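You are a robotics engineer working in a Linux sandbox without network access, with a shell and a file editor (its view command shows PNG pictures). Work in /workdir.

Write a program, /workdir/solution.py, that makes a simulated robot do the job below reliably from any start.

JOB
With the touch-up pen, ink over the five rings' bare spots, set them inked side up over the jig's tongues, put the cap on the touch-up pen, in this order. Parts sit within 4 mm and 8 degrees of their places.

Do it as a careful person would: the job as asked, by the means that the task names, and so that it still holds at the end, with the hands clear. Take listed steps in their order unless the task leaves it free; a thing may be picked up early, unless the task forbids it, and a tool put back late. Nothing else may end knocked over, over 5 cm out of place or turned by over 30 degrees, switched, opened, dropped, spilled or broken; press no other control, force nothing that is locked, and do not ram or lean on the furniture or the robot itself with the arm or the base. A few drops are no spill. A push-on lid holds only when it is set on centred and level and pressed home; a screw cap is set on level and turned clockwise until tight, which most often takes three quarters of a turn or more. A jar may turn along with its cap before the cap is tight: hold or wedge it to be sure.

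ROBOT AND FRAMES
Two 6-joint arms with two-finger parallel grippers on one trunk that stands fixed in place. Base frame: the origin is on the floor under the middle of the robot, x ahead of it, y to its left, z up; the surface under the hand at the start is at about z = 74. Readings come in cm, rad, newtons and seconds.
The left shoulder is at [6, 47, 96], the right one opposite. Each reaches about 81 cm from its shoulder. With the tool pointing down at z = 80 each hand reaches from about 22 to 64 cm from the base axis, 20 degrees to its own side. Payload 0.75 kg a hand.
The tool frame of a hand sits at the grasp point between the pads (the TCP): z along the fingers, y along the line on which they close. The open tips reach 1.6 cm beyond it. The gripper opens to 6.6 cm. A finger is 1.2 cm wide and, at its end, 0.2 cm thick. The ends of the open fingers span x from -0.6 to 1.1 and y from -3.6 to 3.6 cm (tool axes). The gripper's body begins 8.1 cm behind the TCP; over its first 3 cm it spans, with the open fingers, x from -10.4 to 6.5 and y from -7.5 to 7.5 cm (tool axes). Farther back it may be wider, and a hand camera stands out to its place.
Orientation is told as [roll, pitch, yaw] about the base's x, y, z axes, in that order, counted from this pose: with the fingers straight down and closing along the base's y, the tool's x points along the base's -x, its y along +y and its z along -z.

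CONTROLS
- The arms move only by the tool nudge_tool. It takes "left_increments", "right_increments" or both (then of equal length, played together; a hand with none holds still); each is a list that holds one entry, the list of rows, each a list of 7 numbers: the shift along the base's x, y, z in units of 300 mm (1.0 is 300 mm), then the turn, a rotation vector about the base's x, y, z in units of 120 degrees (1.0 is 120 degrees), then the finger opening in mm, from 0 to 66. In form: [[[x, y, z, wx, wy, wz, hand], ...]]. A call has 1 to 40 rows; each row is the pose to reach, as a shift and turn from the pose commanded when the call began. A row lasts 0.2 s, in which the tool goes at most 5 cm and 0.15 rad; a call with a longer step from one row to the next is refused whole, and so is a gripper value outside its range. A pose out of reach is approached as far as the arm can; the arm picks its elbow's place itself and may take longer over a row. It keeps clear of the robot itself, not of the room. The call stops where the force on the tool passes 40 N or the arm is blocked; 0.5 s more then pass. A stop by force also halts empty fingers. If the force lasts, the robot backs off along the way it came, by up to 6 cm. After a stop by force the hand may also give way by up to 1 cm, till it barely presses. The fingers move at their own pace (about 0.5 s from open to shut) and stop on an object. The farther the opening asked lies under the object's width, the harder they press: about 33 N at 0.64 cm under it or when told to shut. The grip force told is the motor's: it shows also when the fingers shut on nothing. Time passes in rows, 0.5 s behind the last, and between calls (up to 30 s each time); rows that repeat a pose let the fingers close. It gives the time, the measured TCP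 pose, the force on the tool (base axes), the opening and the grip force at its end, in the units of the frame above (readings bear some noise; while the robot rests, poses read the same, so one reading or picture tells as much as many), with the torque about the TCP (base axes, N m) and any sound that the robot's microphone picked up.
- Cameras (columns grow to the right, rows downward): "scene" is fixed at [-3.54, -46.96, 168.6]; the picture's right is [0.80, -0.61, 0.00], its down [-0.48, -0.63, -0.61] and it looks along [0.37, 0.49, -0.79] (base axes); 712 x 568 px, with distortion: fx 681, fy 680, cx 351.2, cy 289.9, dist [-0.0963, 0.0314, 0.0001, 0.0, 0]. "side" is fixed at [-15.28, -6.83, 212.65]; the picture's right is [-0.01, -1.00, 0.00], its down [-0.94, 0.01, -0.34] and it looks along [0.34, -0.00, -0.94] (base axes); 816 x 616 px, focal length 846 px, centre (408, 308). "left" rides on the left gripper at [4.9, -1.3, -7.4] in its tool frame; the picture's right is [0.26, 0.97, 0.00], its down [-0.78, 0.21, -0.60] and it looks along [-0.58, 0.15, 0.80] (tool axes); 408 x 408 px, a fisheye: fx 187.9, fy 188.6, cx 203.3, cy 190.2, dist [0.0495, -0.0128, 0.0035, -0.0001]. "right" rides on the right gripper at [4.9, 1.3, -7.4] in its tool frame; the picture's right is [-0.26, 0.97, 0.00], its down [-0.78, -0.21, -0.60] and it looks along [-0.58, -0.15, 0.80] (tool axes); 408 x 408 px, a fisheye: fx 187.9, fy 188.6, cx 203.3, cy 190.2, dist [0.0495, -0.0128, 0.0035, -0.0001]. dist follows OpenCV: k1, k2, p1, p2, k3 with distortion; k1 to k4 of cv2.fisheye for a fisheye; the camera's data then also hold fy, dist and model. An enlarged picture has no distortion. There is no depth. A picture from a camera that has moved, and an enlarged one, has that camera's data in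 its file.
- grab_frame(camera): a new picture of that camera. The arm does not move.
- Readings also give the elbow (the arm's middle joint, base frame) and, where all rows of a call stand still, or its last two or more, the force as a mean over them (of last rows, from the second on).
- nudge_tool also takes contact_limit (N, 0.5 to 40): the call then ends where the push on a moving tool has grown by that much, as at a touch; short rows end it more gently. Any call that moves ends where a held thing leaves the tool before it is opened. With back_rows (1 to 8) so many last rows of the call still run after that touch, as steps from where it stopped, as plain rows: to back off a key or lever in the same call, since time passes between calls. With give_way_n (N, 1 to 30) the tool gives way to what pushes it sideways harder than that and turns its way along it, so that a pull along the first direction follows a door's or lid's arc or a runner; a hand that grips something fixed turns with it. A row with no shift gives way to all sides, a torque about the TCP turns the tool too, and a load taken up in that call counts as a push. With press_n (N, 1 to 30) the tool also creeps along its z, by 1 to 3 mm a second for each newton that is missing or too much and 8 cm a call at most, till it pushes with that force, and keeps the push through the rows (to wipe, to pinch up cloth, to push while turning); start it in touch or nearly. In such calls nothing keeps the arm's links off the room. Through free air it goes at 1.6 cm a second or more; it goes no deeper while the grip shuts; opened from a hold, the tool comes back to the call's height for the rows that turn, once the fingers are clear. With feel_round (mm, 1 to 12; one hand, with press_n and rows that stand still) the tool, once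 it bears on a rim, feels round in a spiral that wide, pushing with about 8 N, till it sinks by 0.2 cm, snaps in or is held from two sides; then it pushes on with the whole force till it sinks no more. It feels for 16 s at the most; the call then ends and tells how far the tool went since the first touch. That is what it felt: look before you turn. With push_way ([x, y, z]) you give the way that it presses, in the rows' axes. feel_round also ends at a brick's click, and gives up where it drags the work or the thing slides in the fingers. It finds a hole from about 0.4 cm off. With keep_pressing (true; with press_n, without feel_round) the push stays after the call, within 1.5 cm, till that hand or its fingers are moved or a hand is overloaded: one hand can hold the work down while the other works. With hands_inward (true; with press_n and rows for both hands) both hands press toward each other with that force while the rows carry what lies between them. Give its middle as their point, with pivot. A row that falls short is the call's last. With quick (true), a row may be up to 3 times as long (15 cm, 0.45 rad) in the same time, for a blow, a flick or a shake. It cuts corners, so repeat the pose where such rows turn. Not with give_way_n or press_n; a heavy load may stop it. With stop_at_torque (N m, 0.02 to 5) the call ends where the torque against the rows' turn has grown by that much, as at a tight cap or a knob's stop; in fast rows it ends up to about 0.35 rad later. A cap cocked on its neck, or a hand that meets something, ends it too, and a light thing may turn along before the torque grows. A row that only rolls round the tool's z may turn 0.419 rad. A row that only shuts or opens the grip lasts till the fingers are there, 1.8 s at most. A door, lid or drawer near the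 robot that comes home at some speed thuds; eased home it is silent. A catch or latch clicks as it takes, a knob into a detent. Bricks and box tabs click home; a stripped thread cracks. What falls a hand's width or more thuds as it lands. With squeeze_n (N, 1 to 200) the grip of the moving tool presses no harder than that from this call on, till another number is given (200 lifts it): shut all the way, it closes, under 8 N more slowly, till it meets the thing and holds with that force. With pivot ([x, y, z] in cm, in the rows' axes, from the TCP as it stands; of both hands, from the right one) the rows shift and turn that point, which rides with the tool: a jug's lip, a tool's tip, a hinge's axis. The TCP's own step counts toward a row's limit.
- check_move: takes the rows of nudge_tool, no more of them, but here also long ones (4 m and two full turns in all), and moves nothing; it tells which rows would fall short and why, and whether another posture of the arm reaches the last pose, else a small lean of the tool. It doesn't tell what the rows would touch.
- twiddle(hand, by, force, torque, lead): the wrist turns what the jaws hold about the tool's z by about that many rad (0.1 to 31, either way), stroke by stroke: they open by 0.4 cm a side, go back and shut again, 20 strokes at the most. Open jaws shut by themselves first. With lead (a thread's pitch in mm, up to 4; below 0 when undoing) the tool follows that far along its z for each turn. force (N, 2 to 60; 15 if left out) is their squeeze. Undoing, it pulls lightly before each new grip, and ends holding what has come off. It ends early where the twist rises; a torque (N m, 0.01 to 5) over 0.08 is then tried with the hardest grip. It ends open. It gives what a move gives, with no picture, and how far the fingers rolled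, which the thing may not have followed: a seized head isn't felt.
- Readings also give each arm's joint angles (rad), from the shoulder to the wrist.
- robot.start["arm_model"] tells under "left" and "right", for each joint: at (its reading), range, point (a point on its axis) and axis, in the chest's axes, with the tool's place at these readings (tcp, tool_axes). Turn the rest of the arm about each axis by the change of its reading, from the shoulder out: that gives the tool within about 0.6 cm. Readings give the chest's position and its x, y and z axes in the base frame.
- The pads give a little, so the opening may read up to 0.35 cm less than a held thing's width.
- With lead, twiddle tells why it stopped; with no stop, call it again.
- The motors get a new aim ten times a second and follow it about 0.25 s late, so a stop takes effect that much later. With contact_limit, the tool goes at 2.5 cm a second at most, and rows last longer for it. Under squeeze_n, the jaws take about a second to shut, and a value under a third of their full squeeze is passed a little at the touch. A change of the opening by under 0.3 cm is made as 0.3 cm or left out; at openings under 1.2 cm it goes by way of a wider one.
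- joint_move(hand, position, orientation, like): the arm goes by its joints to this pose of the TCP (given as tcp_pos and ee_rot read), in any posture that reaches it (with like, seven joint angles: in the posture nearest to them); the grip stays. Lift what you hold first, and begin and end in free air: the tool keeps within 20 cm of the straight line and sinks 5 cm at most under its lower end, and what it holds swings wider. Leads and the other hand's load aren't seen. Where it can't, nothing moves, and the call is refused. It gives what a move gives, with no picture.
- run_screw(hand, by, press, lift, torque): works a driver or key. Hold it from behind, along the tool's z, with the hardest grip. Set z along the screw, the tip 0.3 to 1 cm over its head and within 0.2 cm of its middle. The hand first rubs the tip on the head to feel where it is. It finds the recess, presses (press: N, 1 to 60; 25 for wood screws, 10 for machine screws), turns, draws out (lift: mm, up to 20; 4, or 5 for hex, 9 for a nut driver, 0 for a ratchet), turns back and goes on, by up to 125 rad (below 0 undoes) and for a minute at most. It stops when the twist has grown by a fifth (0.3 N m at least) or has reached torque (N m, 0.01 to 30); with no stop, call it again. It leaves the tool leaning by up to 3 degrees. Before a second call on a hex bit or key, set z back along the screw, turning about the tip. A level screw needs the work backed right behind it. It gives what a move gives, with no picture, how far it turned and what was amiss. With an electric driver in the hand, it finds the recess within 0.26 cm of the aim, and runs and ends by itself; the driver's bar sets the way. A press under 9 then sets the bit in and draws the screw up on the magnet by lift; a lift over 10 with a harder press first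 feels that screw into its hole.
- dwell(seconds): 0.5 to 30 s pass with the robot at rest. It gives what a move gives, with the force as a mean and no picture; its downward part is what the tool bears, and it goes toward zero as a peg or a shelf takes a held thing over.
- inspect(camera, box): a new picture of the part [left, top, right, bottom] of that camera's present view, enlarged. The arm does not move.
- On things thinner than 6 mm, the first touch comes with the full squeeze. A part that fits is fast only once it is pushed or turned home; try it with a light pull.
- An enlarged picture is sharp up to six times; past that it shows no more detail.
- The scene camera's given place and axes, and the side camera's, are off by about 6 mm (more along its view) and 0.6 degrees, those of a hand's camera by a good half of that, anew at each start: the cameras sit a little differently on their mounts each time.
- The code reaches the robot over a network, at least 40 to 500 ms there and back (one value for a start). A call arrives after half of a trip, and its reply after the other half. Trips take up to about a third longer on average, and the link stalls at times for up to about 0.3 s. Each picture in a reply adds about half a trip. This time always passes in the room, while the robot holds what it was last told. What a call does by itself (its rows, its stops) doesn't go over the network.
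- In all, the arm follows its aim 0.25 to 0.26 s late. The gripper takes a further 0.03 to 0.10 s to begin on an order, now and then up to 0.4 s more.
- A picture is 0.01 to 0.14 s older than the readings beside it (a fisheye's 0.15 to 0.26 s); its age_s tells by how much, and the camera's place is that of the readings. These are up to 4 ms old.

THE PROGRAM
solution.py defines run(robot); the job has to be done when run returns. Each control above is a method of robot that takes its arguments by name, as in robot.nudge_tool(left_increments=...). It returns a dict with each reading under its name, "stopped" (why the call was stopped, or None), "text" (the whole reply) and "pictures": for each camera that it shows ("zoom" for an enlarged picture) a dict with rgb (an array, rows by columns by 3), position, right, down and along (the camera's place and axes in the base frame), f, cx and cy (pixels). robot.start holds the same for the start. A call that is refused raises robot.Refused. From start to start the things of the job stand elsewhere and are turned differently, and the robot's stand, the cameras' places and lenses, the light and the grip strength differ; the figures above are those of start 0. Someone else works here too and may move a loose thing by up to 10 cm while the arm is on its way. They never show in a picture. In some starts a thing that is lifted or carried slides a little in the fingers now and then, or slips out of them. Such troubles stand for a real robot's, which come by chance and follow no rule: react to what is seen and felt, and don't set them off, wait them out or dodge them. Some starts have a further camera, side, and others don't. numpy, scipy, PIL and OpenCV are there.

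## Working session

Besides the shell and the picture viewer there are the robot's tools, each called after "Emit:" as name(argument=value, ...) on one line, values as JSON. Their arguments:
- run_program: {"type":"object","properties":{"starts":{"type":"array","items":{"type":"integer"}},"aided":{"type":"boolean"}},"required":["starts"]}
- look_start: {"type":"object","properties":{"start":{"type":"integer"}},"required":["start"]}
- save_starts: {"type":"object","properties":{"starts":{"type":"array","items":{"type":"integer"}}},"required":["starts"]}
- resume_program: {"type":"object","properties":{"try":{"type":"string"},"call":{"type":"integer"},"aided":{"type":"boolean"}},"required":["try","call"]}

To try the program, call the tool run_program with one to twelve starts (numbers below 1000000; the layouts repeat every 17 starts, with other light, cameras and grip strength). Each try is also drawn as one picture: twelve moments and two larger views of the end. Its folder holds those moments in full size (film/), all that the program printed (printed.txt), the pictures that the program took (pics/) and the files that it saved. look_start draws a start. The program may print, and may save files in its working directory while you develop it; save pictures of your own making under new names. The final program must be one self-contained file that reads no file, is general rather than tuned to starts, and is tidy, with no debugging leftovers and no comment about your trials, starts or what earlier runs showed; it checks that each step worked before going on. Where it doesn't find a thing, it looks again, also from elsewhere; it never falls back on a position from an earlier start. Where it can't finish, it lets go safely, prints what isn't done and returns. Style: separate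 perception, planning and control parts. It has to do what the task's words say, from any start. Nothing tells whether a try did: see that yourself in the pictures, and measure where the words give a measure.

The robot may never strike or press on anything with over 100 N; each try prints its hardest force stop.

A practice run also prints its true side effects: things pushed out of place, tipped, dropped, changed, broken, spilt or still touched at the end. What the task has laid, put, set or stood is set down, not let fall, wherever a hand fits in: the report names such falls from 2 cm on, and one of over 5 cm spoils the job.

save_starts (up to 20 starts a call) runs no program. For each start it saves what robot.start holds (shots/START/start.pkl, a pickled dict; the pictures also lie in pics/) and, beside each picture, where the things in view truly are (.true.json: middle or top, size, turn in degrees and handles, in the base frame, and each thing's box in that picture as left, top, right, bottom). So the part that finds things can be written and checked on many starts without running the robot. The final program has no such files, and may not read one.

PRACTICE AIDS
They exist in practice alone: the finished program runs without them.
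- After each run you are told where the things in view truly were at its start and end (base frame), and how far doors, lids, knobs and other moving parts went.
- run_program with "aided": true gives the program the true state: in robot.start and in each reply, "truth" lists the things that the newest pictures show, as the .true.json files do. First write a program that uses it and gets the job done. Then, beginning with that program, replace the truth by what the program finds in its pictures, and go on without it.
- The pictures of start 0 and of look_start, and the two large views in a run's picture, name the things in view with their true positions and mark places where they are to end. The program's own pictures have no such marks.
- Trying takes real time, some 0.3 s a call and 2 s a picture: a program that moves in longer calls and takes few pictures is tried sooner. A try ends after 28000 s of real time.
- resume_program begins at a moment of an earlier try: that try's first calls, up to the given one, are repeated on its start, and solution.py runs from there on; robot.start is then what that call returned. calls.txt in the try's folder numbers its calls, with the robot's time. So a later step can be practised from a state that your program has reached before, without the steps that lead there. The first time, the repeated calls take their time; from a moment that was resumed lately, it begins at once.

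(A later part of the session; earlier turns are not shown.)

```bash
cd /workdir && sed -n 1,480p src/e_job.py
```

```text
from d_control import *  # DEV


# ======================================================================================
# The job
# ======================================================================================

class Lookout:
    """Finds the things with the hand cameras and keeps the room up to date."""

    # Heading and tilt in degrees, then the camera's distance back, height and shift along the jig.
    JIG_VIEWS = ((15, 10, 14, 32, 2), (55, 20, 16, 26, 8), (-10, 20, 16, 24, 10), (10, 35, 14, 20, 6),
                 (35, 5, 8, 26, 10), (85, 12, 8, 25, 12), (-30, 10, 10, 28, 14), (45, 35, 12, 17, 0),
                 (20, 15, 10, 18, 12), (60, 25, 14, 20, -4))
    # Slant and heading of the looks at a ring's face; dry ink shows only in some light.
    FACE_VIEWS = ((0.1, None), (0.5, 0.0), (0.5, 1.4), (0.5, -1.4), (0.4, 3.0), (0.8, None))

    def __init__(self, room, arms):
        self.room, self.arms = room, arms
        self.views = []

    def use(self, arm):
        for other in self.arms:
            if other is not arm:
                other.park()
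        return arm

    def jig_view(self, arm, middle, heading, tilt, back, height, shift):
        tool = arm.planner.overlook(middle + (0, arm.side * shift, 0), -arm.side * np.radians(heading),
                                    np.radians(tilt), back, height)
        if tool is None:
            return None
        arm.travel(tool)
        return arm.look()

    def first_sighting(self, arm):
        """Search for the jig with an arm that is not calibrated yet."""
        middles = [(x, y, TABLE) for x in (50, 40, 60) for y in (10, 22, -2, 34, -14)]
        if self.room.jig is None:
            guesses, looks = [], [(np.array(middle), self.JIG_VIEWS[0]) for middle in middles]
        else:
            guesses, looks = [self.room.jig], [(self.room.jig[:3, 3], spec) for spec in self.JIG_VIEWS]
        for middle, spec in looks:
            view = self.jig_view(arm, middle, *spec)
            fit = Jig.detect(view, guesses) if view else Fit(None)
            if fit.score > 0.82:
                return view, fit
        raise Trouble("the jig was not found")

    def calibrate(self, arm):
        """Calibrate an arm on the jig and its own fingertips; gives the pictures taken for it."""
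        for each in self.arms:
            each.anchor()
        model = self.use(arm).model
        model.reset(self.room.jig)
        view, fit = self.first_sighting(arm)
        model.learn_jig(view.q, fit.pose, fit.covariance)
        known, self.room.jig = self.room.jig, model.jig
        views = [view]
        for spec in self.JIG_VIEWS[1:]:
            view = self.jig_view(arm, model.jig[:3, 3], *spec)
            if view is None:
                continue
            views.append(view)
            if len(model.sightings) < 4:
                fit = Jig.detect(view, [model.jig])
            else:
                fit = Jig.fit(view, model.jig, np.r_[[0.5] * 3, [0.02] * 3], (8, 4, 2.5, 2))
            if fit.score > 0.75 and fit.count > 60:
                model.learn_jig(view.q, fit.pose, fit.covariance)
            if len(model.sightings) >= 5 and not model.tips:
                self.sight_fingers(arm)
        if len(model.sightings) < 6:
            self.room.jig = known
            raise Trouble(f"the {arm.hand} camera saw too little of the jig")
        self.room.jig = model.jig
        return [view.seen_from(model.tool(view.q), model.mount) for view in views]

    @staticmethod
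    def sight_fingers(arm):
        view = arm.look(apply(arm.tool, box_corners((-1, -3.8, 0), (1, 3.8, Fingers.REACH))))
        fit = Fingers.locate(view)
        if fit.score > 0.75:
            arm.model.learn_tips(Fingers.TIPS, apply(inverse(view.tool) @ fit.pose, Fingers.TIPS))

    def sweep(self, near, half=None):
        """Pictures of the table from above, beginning near a pose; with half, of squares twice as wide."""
        places = [flat_pose(x, self.room.jig[1, 3] + y, 0) for x in (31, 45, 59) for y in range(-48, 49, 16)]
        for place in sorted([near, *filter(self.room.open_table, places)], key=lambda p: distance(p, near)):
            point = np.r_[place[:2, 3], TABLE]
            costs = [(*arm.planner.viewpoint(point, 28, 10 * arm.width, arm.load, 0.2), arm) for arm in self.arms]
            _, tool, arm = min(costs, key=lambda entry: entry[0] + entry[2].parked)
            if tool is not None:
                self.use(arm).travel(tool)
                yield arm.look(half and point + box_corners((-half, -half, 0), (half, half, 0)))

    def close_view(self, arm, place, corners, away, slant, facing=None):
        points = apply(place, corners)
        self.use(arm).travel(arm.planner.viewpoint(points.mean(0), away, 10 * arm.width, arm.load, slant, facing)[1])
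        return arm.look(points)

    def nearest_arm(self, place):
        return min(self.arms, key=lambda arm: np.linalg.norm(arm.chain.shoulder - place[:3, 3]) + 8 * arm.parked)

    def find_holder(self, views):
        """Take the holder from the first picture that shows it, checked by a close look."""
        for view in views:
            fit = Holder.detect(view)
            if fit.score > 0.75 and self.room.open_table(fit.pose):
                view = self.close_view(self.arms[1], fit.pose, Holder.CORNERS, 26, 0.45)
                fit = Holder.detect(view)
                if fit.score > 0.75:
                    self.room.holder = flat_pose(*fit.pose[:2, 3], yaw_of(fit.pose))
                    return
        raise Trouble("the pen holder was not found")

    def rings_in(self, view):
        return [fit.pose for fit in Ring.detect(view) if self.room.open_table(fit.pose)]

    def perched_in(self, view, near):
        """The poses of rings near a place that lie on something other than the table."""
        patches = [patch for patch in Ring.dark_patches(view) if distance(patch, near) < 2.5]
        fits = [Ring.detect_perched(view.without(*self.room.tongues_in(patch)), patch)
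                for patch in patches or [flat_pose(*near[:2, 3], 0)]]
        note('  perched',[(round(f.score,2),round(Ring.highest(f.pose)-TABLE,2),round(np.degrees(np.arccos(f.pose[2,2])))) for f in fits])  # DEV
        return [fit.pose for fit in fits
                if fit.score > 0.7 and fit.count > 50 and 0.8 < Ring.highest(fit.pose) - TABLE < 7]

    def examine(self, place, others=None):
        """A close look at a ring: a Part with its bare spot, or None if no ring lies there.

        Given the hulls of the other rings, it also reckons with one that is perched.
        """
        part = None
        for slant in (0.2, 0.5):
            view = self.close_view(self.nearest_arm(place), place, 1.7 * Ring.CORNERS, 18, slant)
            perched = [] if others is None else self.perched_in(view.without(*others), place)
            for seen in perched or self.rings_in(view):
                if distance(seen, place) < 2.5:
                    part = Part(seen, Ring.spot(view, seen), perched=bool(perched))
                    if part.spot is not None:
                        return part
        return part

    def find_rings(self, views):
        """Add the rings that the pictures show until there is one for each tongue."""
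        rings = self.room.rings
        for group in views:
            places = [place for view in group for place in self.rings_in(view)]
            tried = []
            for place in sorted(places, key=lambda p: p[1, 3]):
                known = tried + [ring.pose for ring in rings]
                if len(rings) < len(Jig.TONGUES) and all(distance(place, p) > 2.5 for p in known):
                    tried.append(place)
                    rings += filter(None, [self.examine(place)])
            if len(rings) == len(Jig.TONGUES):
                break
        gaps = [np.zeros(5) if r.spot is None else np.linalg.norm(Ring.SPOTS - r.spot[:2], axis=1) for r in rings]
        for k, tongue in zip(*linear_sum_assignment(np.reshape(gaps, (-1, 5)))):
            rings[k].tongue = tongue
        if len(rings) < len(Jig.TONGUES):
            raise Trouble("not all rings were found")

    def survey(self):
        """Calibrate each arm that is not yet, then find the holder and the rings."""
        room = self.room
        for arm in self.arms:
            if not arm.calibrated:
                self.views += self.calibrate(arm)
                arm.calibrated = True
        views, self.views = self.views, []
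        right_end = room.jig @ pose((-10, -30, 0))
        if room.holder is None:
            self.find_holder(itertools.chain(views[::-1], self.sweep(right_end)))
        self.find_rings(itertools.chain([views], ([view] for view in self.sweep(right_end))))

    def find_holder_again(self, arm):
        last, self.room.holder = self.room.holder, None
        try:
            arm.rise()
            self.find_holder(self.sweep(last))
        except Trouble:
            self.room.holder = last
            raise

    def find_pen(self, arm, near):
        """Search the table for the lying pen; close looks from two sides have to show it."""
        corners = box_corners((-1, -2.5, -2), (1, 2.5, Pen.LENGTH + 2))
        for view in self.sweep(near, 15):
            places = [fit.pose for fit in Pen.detect_lying(view) if self.room.open_table(fit.pose @ pose(8 * UP))]
            for place in places[:2]:
                for away, slant in ((24, 0.4), (20, 0.1)):
                    fits = [fit for fit in Pen.detect_lying(self.close_view(arm, place, corners, away, slant))
                            if fit.score > 0.45 and distance(fit.pose, place) < 3]
                    note('  lying pen',[(round(f.score,2),f.pose[:2,3]) for f in fits])  # DEV
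                    if not fits:
                        break
                    place = fits[0].pose
                else:
                    self.room.pen_foot, self.room.pen_place = None, place
                    return
        raise Trouble("the pen was not found again")

    def judge_seat(self, ring, view):
        """Note from a picture whether a ring rests on its seat, hangs on its tongue or is not there."""
        seat = self.room.seat(ring.tongue)
        fit = Ring.round_tongue(view, seat)
        miss = difference(fit.pose, seat)
        note('  sits %.2f %d'%(fit.score,fit.count),np.round(miss*[10,10,10,57,57,57],1))  # DEV
        ring.lost = fit.score < 0.8 or fit.count < 30 or np.linalg.norm(miss[:2]) > 0.6
        level = np.linalg.norm(miss[3:5]) < 0.06 and Ring.highest(fit.pose) < Ring.highest(seat) + 0.4
        rests = ring.inked and level and not ring.lost
        ring.seated_looks, ring.perched = rests * (ring.seated_looks + 1), not ring.lost and not rests
        if not ring.lost:
            ring.pose = seat if rests else fit.pose

    def check_seat(self, ring):
        seat = self.room.seat(ring.tongue)
        self.judge_seat(ring, self.close_view(self.nearest_arm(seat), seat, 1.6 * Ring.CORNERS, 16, 0.3))

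    def check_face(self, ring):
        """Look from several sides for a tumbled ring's spot, inked or bare; one that shows none is upside down.

        The more often it has been turned over, the fainter a trace will do.
        """
        arm, traces, faintest = self.nearest_arm(ring.pose), [0], 0.58 - 0.08 * max(ring.turns - 1, 0)
        arm.opening = Arm.OPEN
        for slant, facing in self.FACE_VIEWS:
            view = self.close_view(arm, ring.pose, 1.25 * Ring.CORNERS, 13, slant, facing)
            fit = Ring.track(view.without(*self.room.tongues_in(ring.pose)), ring.pose, 0.4)
            if fit.score > 0.7 and view.shows(apply(fit.pose, [ring.spot])).all():
                traces.append(Ring.spot_trace(view, fit.pose, ring.spot))
                note('  face %.2f %.2f'%(fit.score,traces[-1]),np.array([Ring.spot_trace(view, fit.pose, np.r_[s,Ring.THICK]) for s in Ring.SPOTS]),np.round(view.eye-fit.pose[:3,3]))  # DEV
            ring.upside_down = np.mean(sorted(traces)[-2:]) < faintest
            if not ring.upside_down:
                break
        if len(traces) < 3:
            ring.lost = True
            raise Trouble("a ring is not where it was")
        ring.tumbled = False
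        if ring.upside_down and ring.seated_looks:
            ring.seated_looks, ring.perched = 0, True

    def find_ring_again(self, ring):
        """Search from a ring's last place outward for a ring that is not accounted for."""
        room, tried = self.room, []
        if distance(ring.pose, room.seat(ring.tongue)) < 4:
            self.check_seat(ring)
        others = [other.pose for other in room.rings if other is not ring and not other.lost]
        hulls = [apply(other, Ring.CORNERS) for other in others]
        for view in self.sweep(ring.pose) if ring.lost else ():
            patches = [patch for patch in Ring.dark_patches(view.without(*hulls))
                       if room.open_table(patch) or room.on_jig(patch)]
            for place in sorted(self.rings_in(view) + patches, key=lambda p: distance(p, ring.pose)):
                if all(distance(place, p) > 2 for p in others + tried) and distance(place, room.holder) > 5:
                    tried.append(place)
                    part = self.examine(place, hulls)
                    if part and (part.spot is not None or ring.spot is not None):
                        return ring.found_as(part)
        if ring.lost:
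            raise Trouble("a ring was not found again")


class PenWork:
    """Taking the pen, inking, capping and putting it back, all with one arm."""

    CAP_HOME = Holder.SOCKET - CappedPen.END
    # The turns from one try to the next by which the cap's clip seeks its slot.
    CLIP_TURNS = np.radians([0, 11, -22, 11])

    def __init__(self, room, lookout, arm):
        self.room, self.lookout, self.arm = room, lookout, arm
        self.kind, self.grip, self.first_grip, self.heading = Pen, None, PEN_GRIP, None
        self.capped, self.lost_at, self.nearer = False, None, 0.0
        self.presses = self.put_backs = self.searches = 0
        self.capping_leans = (12, 18, 24, 30, 38)

    def hold(self, grip):
        self.grip, self.arm.load = grip, None if grip is None else pen_points(grip)

    @property
    def askew(self):
        """Whether the pen has slid or swung so far in the fingers that it should be taken anew."""
        return self.grip is not None and np.linalg.norm((self.grip - self.first_grip)[:3, 3]) > 1.2

    def check_hold(self):
        """Forget a pen that has left the fingers."""
        if self.grip is not None:
            self.arm.grip(0)
            if self.arm.width < 0.6:
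                self.lost_at = self.arm.tool @ self.grip
                self.hold(None)
                if distance(self.lost_at, self.room.holder @ pose(Holder.HOLE)) < 2:
                    self.room.pen_foot = Holder.HOLE - self.kind.END

    def look(self, points=(), kinds=()):
        """An enlarged picture of some points and the pen's front; brings the grip up to date.

        The picture that it gives leaves the pen out. Given kinds, it tells which of them is held.
        """
        arm, kinds = self.arm, kinds or [self.kind]
        front = apply(arm.tool @ self.grip @ pose(self.kind.END), box_corners((-0.7, -0.7, -0.3), (0.7, 0.7, 5.0)))
        view = seen = arm.look(np.r_[front, np.reshape(points, (-1, 3))], 3)
        fit = max((kind.track(view, self.grip) for kind in kinds), key=lambda fit: fit.score)
        if fit.score < 0.62:
            wide = arm.look(apply(arm.tool @ self.grip, box_corners((-3, -1, -3.5), (3, 1, 7))))
            for found in [kind.detect_held(wide, self.grip) for kind in kinds]:
                if found.score > fit.score:
                    fit, seen = found, wide
        note('  pen %.2f lean %.1f'%(fit.score,np.degrees(Pen.lean(fit.pose))),np.round(apply(inverse(fit.pose),(0,0,0)),2),'w',arm.width)  # DEV
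        if fit.score < 0.5:
            raise Trouble("the pen is not seen in the fingers")
        self.hold(fit.pose)
        if len(kinds) > 1:
            self.kind = CappedPen if Pen.wears_cap(seen, fit.pose) else Pen
        return view.without(apply(view.tool @ self.grip, self.kind.CORNERS))

    def sight_holder(self):
        """Correct the holder's place by a picture, which it gives; Trouble if it has been moved."""
        room, arm = self.room, self.arm
        view = arm.look(apply(room.holder, 1.1 * Holder.CORNERS))
        if self.grip is not None:
            view = view.without(apply(arm.tool @ self.grip, Pen.HULL))
        fits = [Holder.fit(view, levelled(room.holder), slack) for slack in (0.3, 0.7, 1.4)]
        fit = max(fits, key=lambda fit: fit.score)
        note('  holder %.2f %d'%(fit.score,fit.count),np.round(10*difference(fit.pose,room.holder),1))  # DEV
        if fit.score < 0.6 or fit.count < 35:
            self.lookout.find_holder_again(arm)
            raise Trouble("the pen holder had moved")
        room.holder = fit.pose
        return view

    def upright(self, point, grip=None):
        """The tool pose that stands the nib's end on a point of the holder's frame."""
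        holder = self.room.holder
        grip = self.drawn_near(self.kind.NEARER) if grip is None else grip
        return pen_pose(apply(holder, point), grip, yaw_of(holder) + self.heading)

    def drawn_near(self, length):
        """The grip, with the pen's front moved along the camera's line of sight."""
        return shifted(self.grip, length * unit(self.arm.model.mount[:3, 3] - self.grip[:3, 3]))

    def plan_heading(self, grip, feet, liked=None):
        _, self.heading = self.arm.planner.pen_heading(grip, feet, liked)
        if self.heading is None:
            raise Trouble("the pen holder is out of reach")

    def take(self, leans, feet):
        """Draw the pen out of the holder, with the fingers at one of these slants to it."""
        arm, room, foot = self.lookout.use(self.arm), self.room, self.room.pen_foot
        feet = [foot, *feet]
        grip = arm.planner.pen_grip(leans, feet)
        self.plan_heading(grip, feet)
        arm.opening = 44.0
        arm.travel(self.upright(foot, grip) @ pose((0, 0, -8)))
        self.sight_holder()
        arm.line(self.upright(foot, grip) @ pose((0, 0, -0.5)))
        self.sight_holder()
        arm.settle(self.upright(foot, grip), 0.1, height=0.25, twist=0.05)
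        arm.grip(0, 5)
        if not 0.7 < arm.width < 1.6:
            self.lost_at = room.holder
            self.let_go()
            raise Trouble("the fingers did not get the pen")
        room.pen_foot, self.first_grip, self.nearer, self.put_backs = None, grip, 0.0, 0
        self.hold(grip)
        arm.line(raised(arm.tool, 8.0), 0.9)
        self.look(kinds=[Pen, CappedPen] if foot[0] < 0 else ())

    def take_to_ink(self):
        self.take((30, 38), [Holder.HOLE])

    def take_to_cap(self):
        self.take(self.capping_leans, [Holder.HOLE, self.CAP_HOME])

    def let_go(self):
        self.arm.grip(44)
        self.hold(None)
        self.arm.line(self.arm.tool @ pose((0, 0, -8)))

    @property
    def end(self):
        return apply(self.grip, self.kind.END)

    def aim_at(self, mouth):
        """Bring the pen's lower end just over a point of the holder's frame."""
        arm = self.lookout.use(self.arm)
        mouth = mouth - self.kind.END
        arm.travel(self.upright(mouth + 2.0 * UP))
        for height in (0.8, 0.4):
            self.look()
            self.sight_holder()
            arm.line(self.upright(mouth + height * UP))
        arm.settle(self.upright(mouth + 0.3 * UP), 0.08, self.end, 0.2, 0.03)

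    def put_back(self):
        """Stand the pen in its hole. A capped one keeps near its heading, so that the cap's clip finds
        its slot; if that does not help, it goes into the cap's socket."""
        room = self.room
        turns = self.CLIP_TURNS[self.put_backs:] if self.capped else np.zeros(1)
        self.put_backs += self.capped
        well, rim = (Holder.HOLE, Holder.HIGH) if len(turns) else (Holder.SOCKET, Holder.LOW)
        foot = well - self.kind.END
        if self.heading is None:
            self.plan_heading(self.grip, [foot + UP])
        self.heading += turns[:1].sum()
        tips = apply(inverse(room.holder) @ self.upright(foot), finger_points(4.4))[:, 2].min()
        short = max(rim + 0.5 - tips, 0) * UP
        note('  put_back foot',foot,short)  # DEV
        if self.kind is Pen:
            self.plan_heading(self.grip, [foot + short], self.heading)
        self.aim_at(np.r_[well[:2], rim])
        slack, reach = min(1.2, (rim - well[2]) / 3), 0.35 if self.capped else 0.2
        if not self.arm.insert(self.upright(foot + short), apply(self.grip, self.kind.WIDEST), slack, reach):
            raise Trouble("the pen did not go into its hole")
        room.pen_foot, self.lost_at = foot, room.holder
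        self.let_go()
        if not Holder.holds(self.sight_holder(), room.holder, foot):
            raise Trouble("the pen does not stand in its holder")
        self.lost_at = None

    def cap(self):
        """Push the pen into the cap, which stands open end up in its socket, till it snaps home."""
        arm, feet = self.arm, [Holder.HOLE, self.CAP_HOME]
        if self.kind is Pen:
            if arm.planner.pen_heading(self.grip, feet, self.heading)[1] is None:
                self.capping_leans = self.capping_leans[1:] or self.capping_leans
                self.put_back()
                raise Trouble("the pen did not reach its cap with that grip")
            self.plan_heading(self.grip, feet, self.heading)
        self.aim_at(Holder.SOCKET + (Holder.CAP_LENGTH if self.kind is Pen else Holder.LOW - Holder.SOCKET[2]) * UP)
        arm.heard = ""
        if not arm.insert(self.upright(self.CAP_HOME), self.end, 0.6):
            raise Trouble("the pen did not go into its cap")
        tool = arm.tool
        arm.press(24)
        self.presses += 1
        if "snap" in arm.heard:
            self.kind, self.capped = CappedPen, True
        arm.line(raised(tool, 7.0), 0.9)
        self.look(kinds=[Pen, CappedPen])
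        self.capped = self.kind is CappedPen and (self.capped or self.presses > 1)
        if not self.capped:
            raise Trouble("the cap did not snap home")

    def find_again(self):
        """Find a pen that has left the fingers: standing in the holder, or lying on the table."""
        room = self.room
        self.arm.opening, room.pen_place = 44.0, None
        self.searches += 1
        if self.searches % 2 and distance(self.lost_at, room.holder) < 8:
            self.lookout.close_view(self.arm, room.holder, Holder.CORNERS, 30, 0.5)
            view = self.sight_holder()
            feet = [foot for foot in (Holder.HOLE - self.kind.END, self.CAP_HOME)
                    if Holder.holds(view, room.holder, foot)]
            room.pen_foot = feet[0] if feet else None
            if feet:
                self.lost_at = None
                return
        if not self.capped:
            self.lookout.find_pen(self.arm, self.lost_at)
        self.lost_at = None

    def take_up(self):
        """Take the pen off the table, to put it back or first to lay it where it is better reached."""
        arm, room = self.lookout.use(self.arm), self.room
        self.lost_at, plan = room.pen_place, plan_rescue(room, arm.planner)
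        if plan is None:
            raise Trouble("the pen lies out of reach")
        grip, place = plan
        note('  rescue',np.degrees(Pen.lean(grip)),apply(inverse(grip),(0,0,0)),None if place is None else place[:3,2:].T)  # DEV
        arm.opening = 30.0
        arm.travel(raised(room.pen_place @ inverse(grip), 3.0))
        arm.line(raised(room.pen_place @ inverse(grip), 1.6))
        arm.pinch(room.pen_place @ inverse(grip), 2 * Pen.RADIUS - 0.1)
        room.pen_place = self.lost_at = self.heading = None
        self.first_grip, self.put_backs = PEN_GRIP, 0
        self.hold(grip)
        arm.line(raised(arm.tool, 2.5), 0.9)
        if place is not None:
```

```bash
cd /workdir && sed -n 480,915p src/e_job.py
```

```text
        if place is not None:
            self.lay_down(place)

    def lay_down(self, place):
        arm = self.arm
        tool = place @ inverse(self.grip)
        arm.travel(raised(tool, 2.5))
        arm.line(raised(tool, 0.8))
        arm.lower(Fingers.TIPS, apply(tool, Fingers.TIPS) - 0.6 * UP, 2.0, 0.15)
        arm.ease()
        self.lost_at = place
        arm.grip(22)
        self.hold(None)
        arm.line(raised(arm.tool, 3.5), 0.9)

    def give_up(self):
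        """Lay the held pen on the table, as flat as its grip allows."""
        for slope in np.radians([0, 15, 30, 45, 60]):
            for place in pen_places(self.room, self.arm.tool, slope):
                if self.arm.planner.pen_at(place, self.grip, True) < DETOUR:
                    return self.lay_down(place)

    @property
    def nib(self):
        """The nib's middle in the tool frame; the touches tell how much nearer it is than it looks."""
        return apply(self.drawn_near(self.nearer), Pen.NIB)

    def nib_to(self, point):
        """The present tool pose, shifted so that the nib's end is at a point."""
        return shifted(self.arm.tool, point + Pen.BALL * UP - apply(self.arm.tool, self.nib))

    def sight_ring(self, ring, slack=0.4):
        """Correct a ring's place by a picture, which it gives; Trouble if the ring is not there."""
        view = self.look(apply(ring.pose, 1.1 * Ring.CORNERS))
        fit = Ring.track(view, levelled(ring.pose), slack)
        if fit.score < 0.8:
            fit = Ring.track(view, levelled(ring.pose), slack, 0.1)
        if fit.score < 0.7 or fit.count < 30:
            ring.lost = True
            raise Trouble("a ring is not where it was")
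        ring.pose = fit.pose
        return view

    def nib_over(self, ring):
        """The nib's height over a ring's top."""
        return apply(inverse(ring.pose) @ self.arm.tool, self.nib)[2] - Ring.THICK - Pen.BALL

    def bare_rest(self, ring, dried):
        """Lift the nib off a ring and give the points of its spot that are still bare, and their area.

        Wet ink can glare like metal, so it may be left to dry first.
        """
        arm = self.arm
        if self.nib_over(ring) < 0.5:
            arm.line(raised(arm.tool, 0.8))
        if dried:
            arm.wait(30)
        for ahead in (0.5, 1.0, 1.6):
            outward = unit(-arm.tool[:3, 0] * (1, 1, 0))
            arm.line(self.nib_to(apply(ring.pose, ring.spot) + 1.5 * UP + ahead * outward))
            view = self.sight_ring(ring)
            if view.shows(apply(ring.pose, ring.spot + box_corners((-0.25, -0.25, 0), (0.25, 0.25, 0)))).all():
                self.trace(view, ring, Ring.still_bare(view, ring.pose, ring.spot)[1])  # DEV
                return Ring.still_bare(view, ring.pose, ring.spot)
        raise Trouble("the pen hides the bare spot")

    def draw(self, ring, patch):
        """One light stroke over a bare patch, given in the ring's frame."""
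        arm = self.arm
        start, end = stroke_over(patch, ring.pose[:3, :3].T @ arm.tool[:3, 2])
        arm.line(self.nib_to(apply(ring.pose, start) + 0.7 * UP))
        self.sight_ring(ring)
        arm.settle(self.nib_to(apply(ring.pose, start) + 0.4 * UP), 0.1, self.nib, 0.2, np.inf, 6)
        for firm in (1.5, 1.5, 2.5):
            arm.lower(self.nib, apply(ring.pose, start) + (Pen.BALL - 0.3) * UP, firm, 0.08)
            self.sight_ring(ring)
            note('   touch',np.round(10*(apply(arm.tool,self.nib)-Pen.BALL*UP-apply(ring.pose,start)),1),'F',arm.force[2],'nearer %.2f'%self.nearer)  # DEV
            if self.nib_over(ring) < 0.16:
                break
        self.nearer = np.clip(self.nearer - 0.8 * self.nib_over(ring), -0.4, 0.4)
        heavy = arm.force[2] + 3.5
        for _ in range(5):
            miss = (apply(ring.pose, end) - apply(arm.tool, self.nib)) * (1, 1, 0)
            if np.linalg.norm(miss) < 0.06 or arm.force[2] > heavy:
                break
            arm.inch(self.nib, unit(miss) * min(np.linalg.norm(miss), 0.13))

    def ink(self, ring):
        """Stroke over a ring's spot until a picture shows no bare metal there."""
        arm = self.lookout.use(self.arm)
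        _, tool = arm.planner.nib_on(ring.pose, self.grip)
        if tool is None:
            ring.staged, ring.awkward = False, True
            raise Trouble("the pen does not reach a ring")
        arm.travel(raised(tool, 2.5))
        self.sight_ring(ring, 0.6)
        for strokes in range(10):
            patch, area = self.bare_rest(ring, strokes in (3, 6, 9))
            clean = area < 0.002 + 0.0007 * strokes + 0.002 * ring.clean_looks
            ring.clean_looks = ring.clean_looks + 1 if clean else 0
            if clean or self.askew:
                arm.line(raised(arm.tool, 2.0))
                return
            self.draw(ring, patch)
        raise Trouble("a spot stays bare")


class RingWork:
    """Picking rings up and setting them down, with either arm."""

    def __init__(self, room, lookout):
        self.room, self.lookout = room, lookout
        self.arm = self.ring = self.grip = self.first_grip = self.place = self.taken_at = None
        self.tries = 0

    def hold(self, grip):
        self.grip, self.arm.load = grip, None if grip is None else ring_points(grip)

    def check_hold(self):
        """Forget a ring that has left the fingers."""
        if self.grip is not None:
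            self.arm.grip(0)
            if self.arm.width < 2.0:
                self.forget(TABLE)
                self.ring.lost = self.ring.tumbled = self.room.rings_slip = True

    def forget(self, height):
        below = self.arm.tool @ self.grip
        self.ring.pose, self.ring.perched = flat_pose(*below[:2, 3], yaw_of(below), height), False
        self.hold(None)

    def sight_lying(self, slack, least=0.6):
        ring = self.ring
        view = self.arm.look(apply(ring.pose, 1.3 * Ring.CORNERS)).without(*self.room.tongues_in(ring.pose))
        fit = Ring.track(view, ring.pose, slack, 0.05) if ring.perched else Ring.track(view, levelled(ring.pose), slack)
        note('  lying %.2f %d'%(fit.score,fit.count),np.round(10*difference(fit.pose,ring.pose),1))  # DEV
        if fit.score < least or fit.count < 25:
            ring.lost = True
            raise Trouble("a ring is not where it was")
        ring.pose = fit.pose

    def sight_held(self, points=(), low=False):
        """Bring the grip up to date; gives the picture, with the ring left out. A low ring may be round a tongue."""
        arm = self.arm
        view = arm.look(np.r_[apply(arm.tool @ self.grip, 1.1 * Ring.CORNERS), np.reshape(points, (-1, 3))])
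        fit = Ring.track_held(view.without(*self.room.tongues_in(arm.tool @ self.grip) * low), self.grip)
        note('  held %.2f %d'%(fit.score,fit.count),np.round(difference(fit.pose,view.tool @ self.grip)*[10,10,10,57,57,57],1),arm.width)  # DEV
        if fit.score < 0.6 or fit.count < 20:
            raise Trouble("the ring is not seen in the fingers")
        self.hold(inverse(view.tool) @ fit.pose)
        return view.without(apply(fit.pose, 1.08 * Ring.CORNERS))

    def pick(self, ring, planner, grip, opening, place):
        """Take a ring by two opposite sides, in order to bring it to a place or else to its tongue."""
        arm = self.lookout.use(next(arm for arm in self.lookout.arms if arm.planner is planner))
        self.arm, self.ring, self.place, self.tries, arm.opening = arm, ring, place, 0, opening
        arm.travel(ring.pose @ pose(3.0 * UP) @ inverse(grip))
        self.sight_lying(0.5)
        arm.line(ring.pose @ pose(1.1 * UP) @ inverse(grip))
        self.sight_lying(0.3, 0.5)
        arm.pinch(ring.pose @ inverse(grip), np.ptp(apply(grip, Ring.CORNERS)[:, 1]))
        self.hold(grip)
        self.taken_at, self.first_grip = place @ inverse(grip) if ring.perched else arm.tool, grip
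        arm.line(raised(arm.tool, 2.0), 0.9)
        self.sight_held()

    def deliver(self):
        self.tries += 1
        if self.tries > 3 or np.linalg.norm(difference(self.grip, self.first_grip)[3:]) > 0.3:
            self.give_back()
        elif self.place is None:
            self.seat()
        elif self.place[2, 2] < 0:
            self.topple()
        else:
            self.set_down()

    def give_back(self):
        """Lay the held ring down by touch alone: where it was taken, unless it was perched."""
        self.arm.travel(raised(self.taken_at, 4.0))
        self.arm.lower(Fingers.TIPS, apply(self.taken_at, Fingers.TIPS), 2.0, 0.2)
        self.ring.lost = True
        self.let_go(TABLE)

    def set_down(self):
        """Lay the held ring on the table."""
        arm, ring, place = self.arm, self.ring, self.place
        arm.travel(raised(place @ inverse(self.grip), 2.5))
        self.sight_held()
        arm.line(raised(place @ inverse(self.grip), 0.6))
        if not arm.lower(self.grip[:3, 3], place[:3, 3] - 0.8 * UP, 2.0, 0.15):
            self.tries = np.inf
            raise Trouble("the table was not felt under a ring")
        self.let_go(TABLE)
        self.sight_lying(0.5)
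        ring.staged, ring.awkward, ring.failed_grips = True, False, []

    def topple(self):
        """Stand the held ring on its end, leaning past upright, and let it tip over."""
        arm, ring, place = self.arm, self.ring, self.place
        arm.travel(raised(place @ inverse(self.first_grip), 2.5))
        arm.line(raised(place @ inverse(self.first_grip), 0.9))
        arm.lower(self.grip[:3, 3], place[:3, 3] - 0.8 * UP, 2.0, 0.15)
        note('  stands',np.round(difference(arm.tool@self.grip,place)*[10,10,10,57,57,57],1),'lean %.1f'%np.degrees(np.arcsin(-(arm.tool@self.grip)[2,2])),arm.force)  # DEV
        ring.lost, ring.tumbled, ring.turns = True, True, ring.turns + 1
        self.let_go(TABLE)

    def let_go(self, height):
        arm = self.arm
        arm.ease()
        self.forget(height)
        arm.grip(10 * arm.width + 12)
        arm.line(raised(arm.tool, 3.5), 0.9)

    def sight_seat(self):
        """The ring's seat and how the ring is held, from one picture."""
        room, tongue = self.room, self.ring.tongue
        view = self.sight_held(apply(room.jig, Jig.TONGUES[tongue] + box_corners((-4, -9, 0), (4, 9, 3))))
        fit = Jig.fit(view, room.jig, (0.2, 0.2, 0.1, 0.004, 0.004, 0.004), (8, 4, 2.5, 2))
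        seat = fit.pose @ inverse(room.jig) @ room.seat(tongue)
        note('  seat %.2f %d'%(fit.score,fit.count),np.round(10*difference(seat,room.seat(tongue)),1))  # DEV
        return seat if fit.score > 0.55 else room.seat(tongue)

    def seat(self):
        """Lower the held ring over its tongue till it rests on the posts."""
        arm, ring = self.arm, self.ring
        seat = self.room.seat(ring.tongue)
        _, tool = arm.planner.ring_at(seat, self.grip, 10 * arm.width, JIG_PARTS, SEAT_LEANS)
        arm.travel(tool if tool is None else raised(tool, 3.6))
        leaning = inverse(seat) @ tool @ self.grip
        over = Jig.TOP[2] - Jig.REST + 2 * np.linalg.norm(leaning[:2, 2])
        seat = self.sight_seat()
        arm.settle(raised(seat @ leaning @ inverse(self.grip), over + 1.6), 0.25, self.grip[:3, 3], 0.7, 0.03, 4)
        arm.lower(self.grip[:3, 3], seat[:3, 3] + (over + 0.5) * UP, 8.0, 0.3, True)
        seat = self.sight_seat()
        arm.settle(raised(seat @ leaning @ inverse(self.grip), over + 0.3), 0.08, self.grip[:3, 3], 0.25, 0.02)
        arm.lower(self.grip[:3, 3], seat[:3, 3] - 0.6 * UP, 3.0, 0.15)
        self.sight_held(low=True)
        miss = difference(arm.tool @ self.grip, seat)
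        note('  down',np.round(miss*[10,10,10,57,57,57],1),arm.force)  # DEV
        short, tilt = miss[2] - 2 * np.linalg.norm(leaning[:2, 2]), np.linalg.norm(miss[3:5])
        if (short > (0.4 if self.tries == 1 else Jig.SHOULDER[2] - Jig.REST + 0.1)
                or np.linalg.norm(miss[:2]) > 0.45 or tilt > 0.3):
            raise Trouble("a ring did not go down over its tongue")
        ring.lost = True
        self.let_go(seat[2, 3])
        self.lookout.judge_seat(ring, arm.look(apply(seat, 1.5 * Ring.CORNERS)))
        if not ring.seated_looks:
            raise Trouble("a ring does not rest on its seat")

    def poke(self, ring, point, height, pull=0.0):
        """Lower the shut fingertips on a point of a perched ring to a height, and pull them to the front."""
        self.ring, ring.pokes = ring, ring.pokes + 1
        step = -self.room.jig[:3, 0]
        goal = np.r_[apply(ring.pose, point)[:2], height]
        costs = [(*arm.planner.tips_on(goal, pull * step), arm) for arm in self.lookout.arms]
        _, tool, arm = min(costs, key=lambda entry: entry[0])
        self.arm, arm.opening = self.lookout.use(arm), 44.0
        arm.travel(tool if tool is None else raised(tool, 4.5))
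        self.sight_lying(0.4)
        ring.lost, ring.tumbled, goal[:2] = True, ring.tumbled or pull > 0, apply(ring.pose, point)[:2]
        arm.grip(0)
        over = np.r_[goal[:2], Ring.highest(ring.pose) + 0.6]
        arm.settle(shifted(tool, over - apply(tool, Fingers.TIPS)), 0.1, Fingers.TIPS, 0.3, 0.1)
        if arm.lower(Fingers.TIPS, goal, 5.0, 0.15):
            arm.ease()
        tool = arm.tool
        for gone in np.arange(1.0, pull + 1):
            arm.line(shifted(tool, gone * step), 0.6)
            if np.linalg.norm(arm.force) > 15:
                break
        arm.rise()
        arm.grip(44)


class Job:
    """Does whichever step the state of things asks for, and tries again after trouble."""

    MOST_STEPS, MOST_TROUBLES, MOST_IN_A_ROW, MOST_WITH_A_RING = 200, 45, 12, 10

    def __init__(self, robot):
        self.room = Room()
        self.arms = [Arm(robot, hand, self.room) for hand in HANDS]
        self.lookout = Lookout(self.room, self.arms)
        self.pen = PenWork(self.room, self.lookout, self.arms[1])
        self.hands = RingWork(self.room, self.lookout)

    @property
    def planners(self):
        return [arm.planner for arm in self.arms]

    def fetch(self, ring, purpose=None):
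        """Pick a ring up for its next stage: its tongue, or a better place on the table."""
        plan = plan_carry(self.room, self.planners, ring, purpose)
        if plan is None:
            ring.lost = True
            raise Trouble("a ring is out of reach")
        planner, number, place = plan
        note('  plan',ring.tongue,planner is self.arms[0].planner and 'left' or 'right',number,None if place is None else place[:2,3])  # DEV
        ring.failed_grips.append(number)
        self.hands.pick(ring, planner, *Planner.GRIPS[number][1:], place)

    def turn_over(self, ring):
        """Turn a ring that lies upside down, or first carry it to where there is room for that."""
        def turning_cost(place, roughly):
            return min(min(planner.turning_costs(place, ring, roughly)) for planner in self.planners)

        plan = plan_turn(self.planners, ring)
        note('  turn',plan and (plan[0] is self.arms[0].planner and 'left' or 'right',plan[3][:3,3],plan[3][:3,2]))  # DEV
        if plan is None:
            self.fetch(ring, turning_cost)
        else:
            self.hands.pick(ring, *plan)

    def take_down(self, ring):
        """Press a ring that hangs on its tongue home. Else carry it to the table, or first pull it free."""
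        seat = self.room.seat(ring.tongue)
        if ring.inked and not ring.upside_down and ring.pokes < 3 and distance(ring.pose, seat) < 0.6:
            return self.hands.poke(ring, tamping_point(ring), seat[2, 3] + Ring.THICK + 0.15)
        if ring.pokes > 8:
            ring.troubles = self.MOST_WITH_A_RING
        elif min(planner.taking_costs(ring).min() for planner in self.planners) < 3 * DETOUR:
            self.fetch(ring, None if ring.inked else self.pen.arm.planner.inking_cost)
        else:
            height = max(ring.pose[2, 3] - 0.7, TABLE + Jig.HEIGHT + 0.4)
            self.hands.poke(ring, np.zeros(3), height, max(apply(inverse(seat), ring.pose[:3, 3])[0] + 5, 3))

    def stage(self, ring):
        """See to it that a ring lies where the pen reaches it."""
        pen = self.pen
        if not ring.awkward and pen.arm.planner.inking_cost(ring.pose) <= DETOUR + 1:
            ring.staged = True
        elif pen.grip is not None:
            pen.put_back()
        else:
            self.fetch(ring, pen.arm.planner.inking_cost)

    def next_step(self):
        """The next step and what it works on; empty when the job is done."""
        room, pen = self.room, self.pen
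        if len(room.rings) < len(Jig.TONGUES):
            return self.lookout.survey,
        if self.hands.grip is not None:
            return self.hands.deliver,
        if pen.lost_at is not None:
            return pen.find_again,
        if room.pen_place is not None:
            return pen.take_up,
        if pen.askew and pen.kind is Pen:
            return pen.put_back,
        rings = [ring for ring in room.rings if ring.troubles < self.MOST_WITH_A_RING]
        rings.sort(key=lambda ring: ring.troubles)
        for ring in rings:
            if ring.lost or ring.spot is None:
                ring.lost = True
                return self.lookout.find_ring_again, ring
        for ring in rings:
            if ring.perched or ring.tumbled or ring.upside_down:
                work = self.take_down if ring.perched else self.lookout.check_face if ring.tumbled else self.turn_over
                return (work, ring) if pen.grip is None else (pen.put_back,)
        bare = sorted((ring for ring in rings if not ring.inked), key=lambda ring: ring.clean_looks)
        for ring in bare:
            if not ring.staged:
                return self.stage, ring
        if bare:
            return (pen.take_to_ink,) if pen.grip is None else (pen.ink, bare[0])
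        for ring in sorted(rings, key=lambda ring: ring.seated_looks):
            if not ring.seated:
                work = self.lookout.check_seat if ring.seated_looks else self.fetch
                return (work, ring) if pen.grip is None else (pen.put_back,)
        if not pen.capped:
            return (pen.take_to_cap,) if pen.grip is None else (pen.cap,)
        return () if pen.grip is None else (pen.put_back,)

    def recover(self):
        """Find out what the hands still hold and bring them into free air."""
        self.hands.check_hold()
        self.pen.check_hold()
        for arm in self.arms:
            if not arm.parked:
                arm.rise()
                arm.anchor()

    def work(self):
        troubles = in_a_row = 0
        for _ in range(self.MOST_STEPS):
            step = ()
            try:
                if in_a_row:
                    self.recover()
                step = self.next_step()
                if not step or troubles > self.MOST_TROUBLES or in_a_row > self.MOST_IN_A_ROW:
                    return
                self.log(step)  # DEV
                step[0](*step[1:])
                in_a_row = 0
            except SETBACKS as trouble:
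                print(f"Trying again: {trouble}.")
                note('TROUBLE',trouble,[f.name for f in __import__('traceback').extract_tb(trouble.__traceback__)][1:])  # DEV
                troubles, in_a_row = troubles + 1, in_a_row + 1
                for ring in step[1:]:
                    ring.note_trouble()

    def finish(self):
        """Empty the hands, park the arms and tell what is left undone."""
        pen, rings = self.pen, self.room.rings
        for release in (pen.put_back, pen.put_back, pen.give_up, pen.give_up):
            try:
                self.recover()
                if self.hands.grip is not None:
                    self.hands.give_back()
                if pen.grip is not None:
                    release()
                for arm in self.arms:
                    arm.park()
                break
            except SETBACKS as trouble:
                print(f"While clearing up: {trouble}.")
        bare = len(Jig.TONGUES) - sum(ring.inked for ring in rings)
        loose = len(Jig.TONGUES) - sum(ring.seated for ring in rings)
        faults = {f"{bare} rings not inked": bare, f"{loose} rings not on the jig": loose,
                  "the pen not capped": not pen.capped,
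                  "the pen not in its holder": self.room.pen_foot is None or pen.lost_at is not None}
        undone = [text for text, fault in faults.items() if fault]
        print("Not done: " + ", ".join(undone) + "." if undone else "Done.")


def run(robot):
    job = Job(robot)
    try:
        job.work()
    finally:
        job.finish()
```

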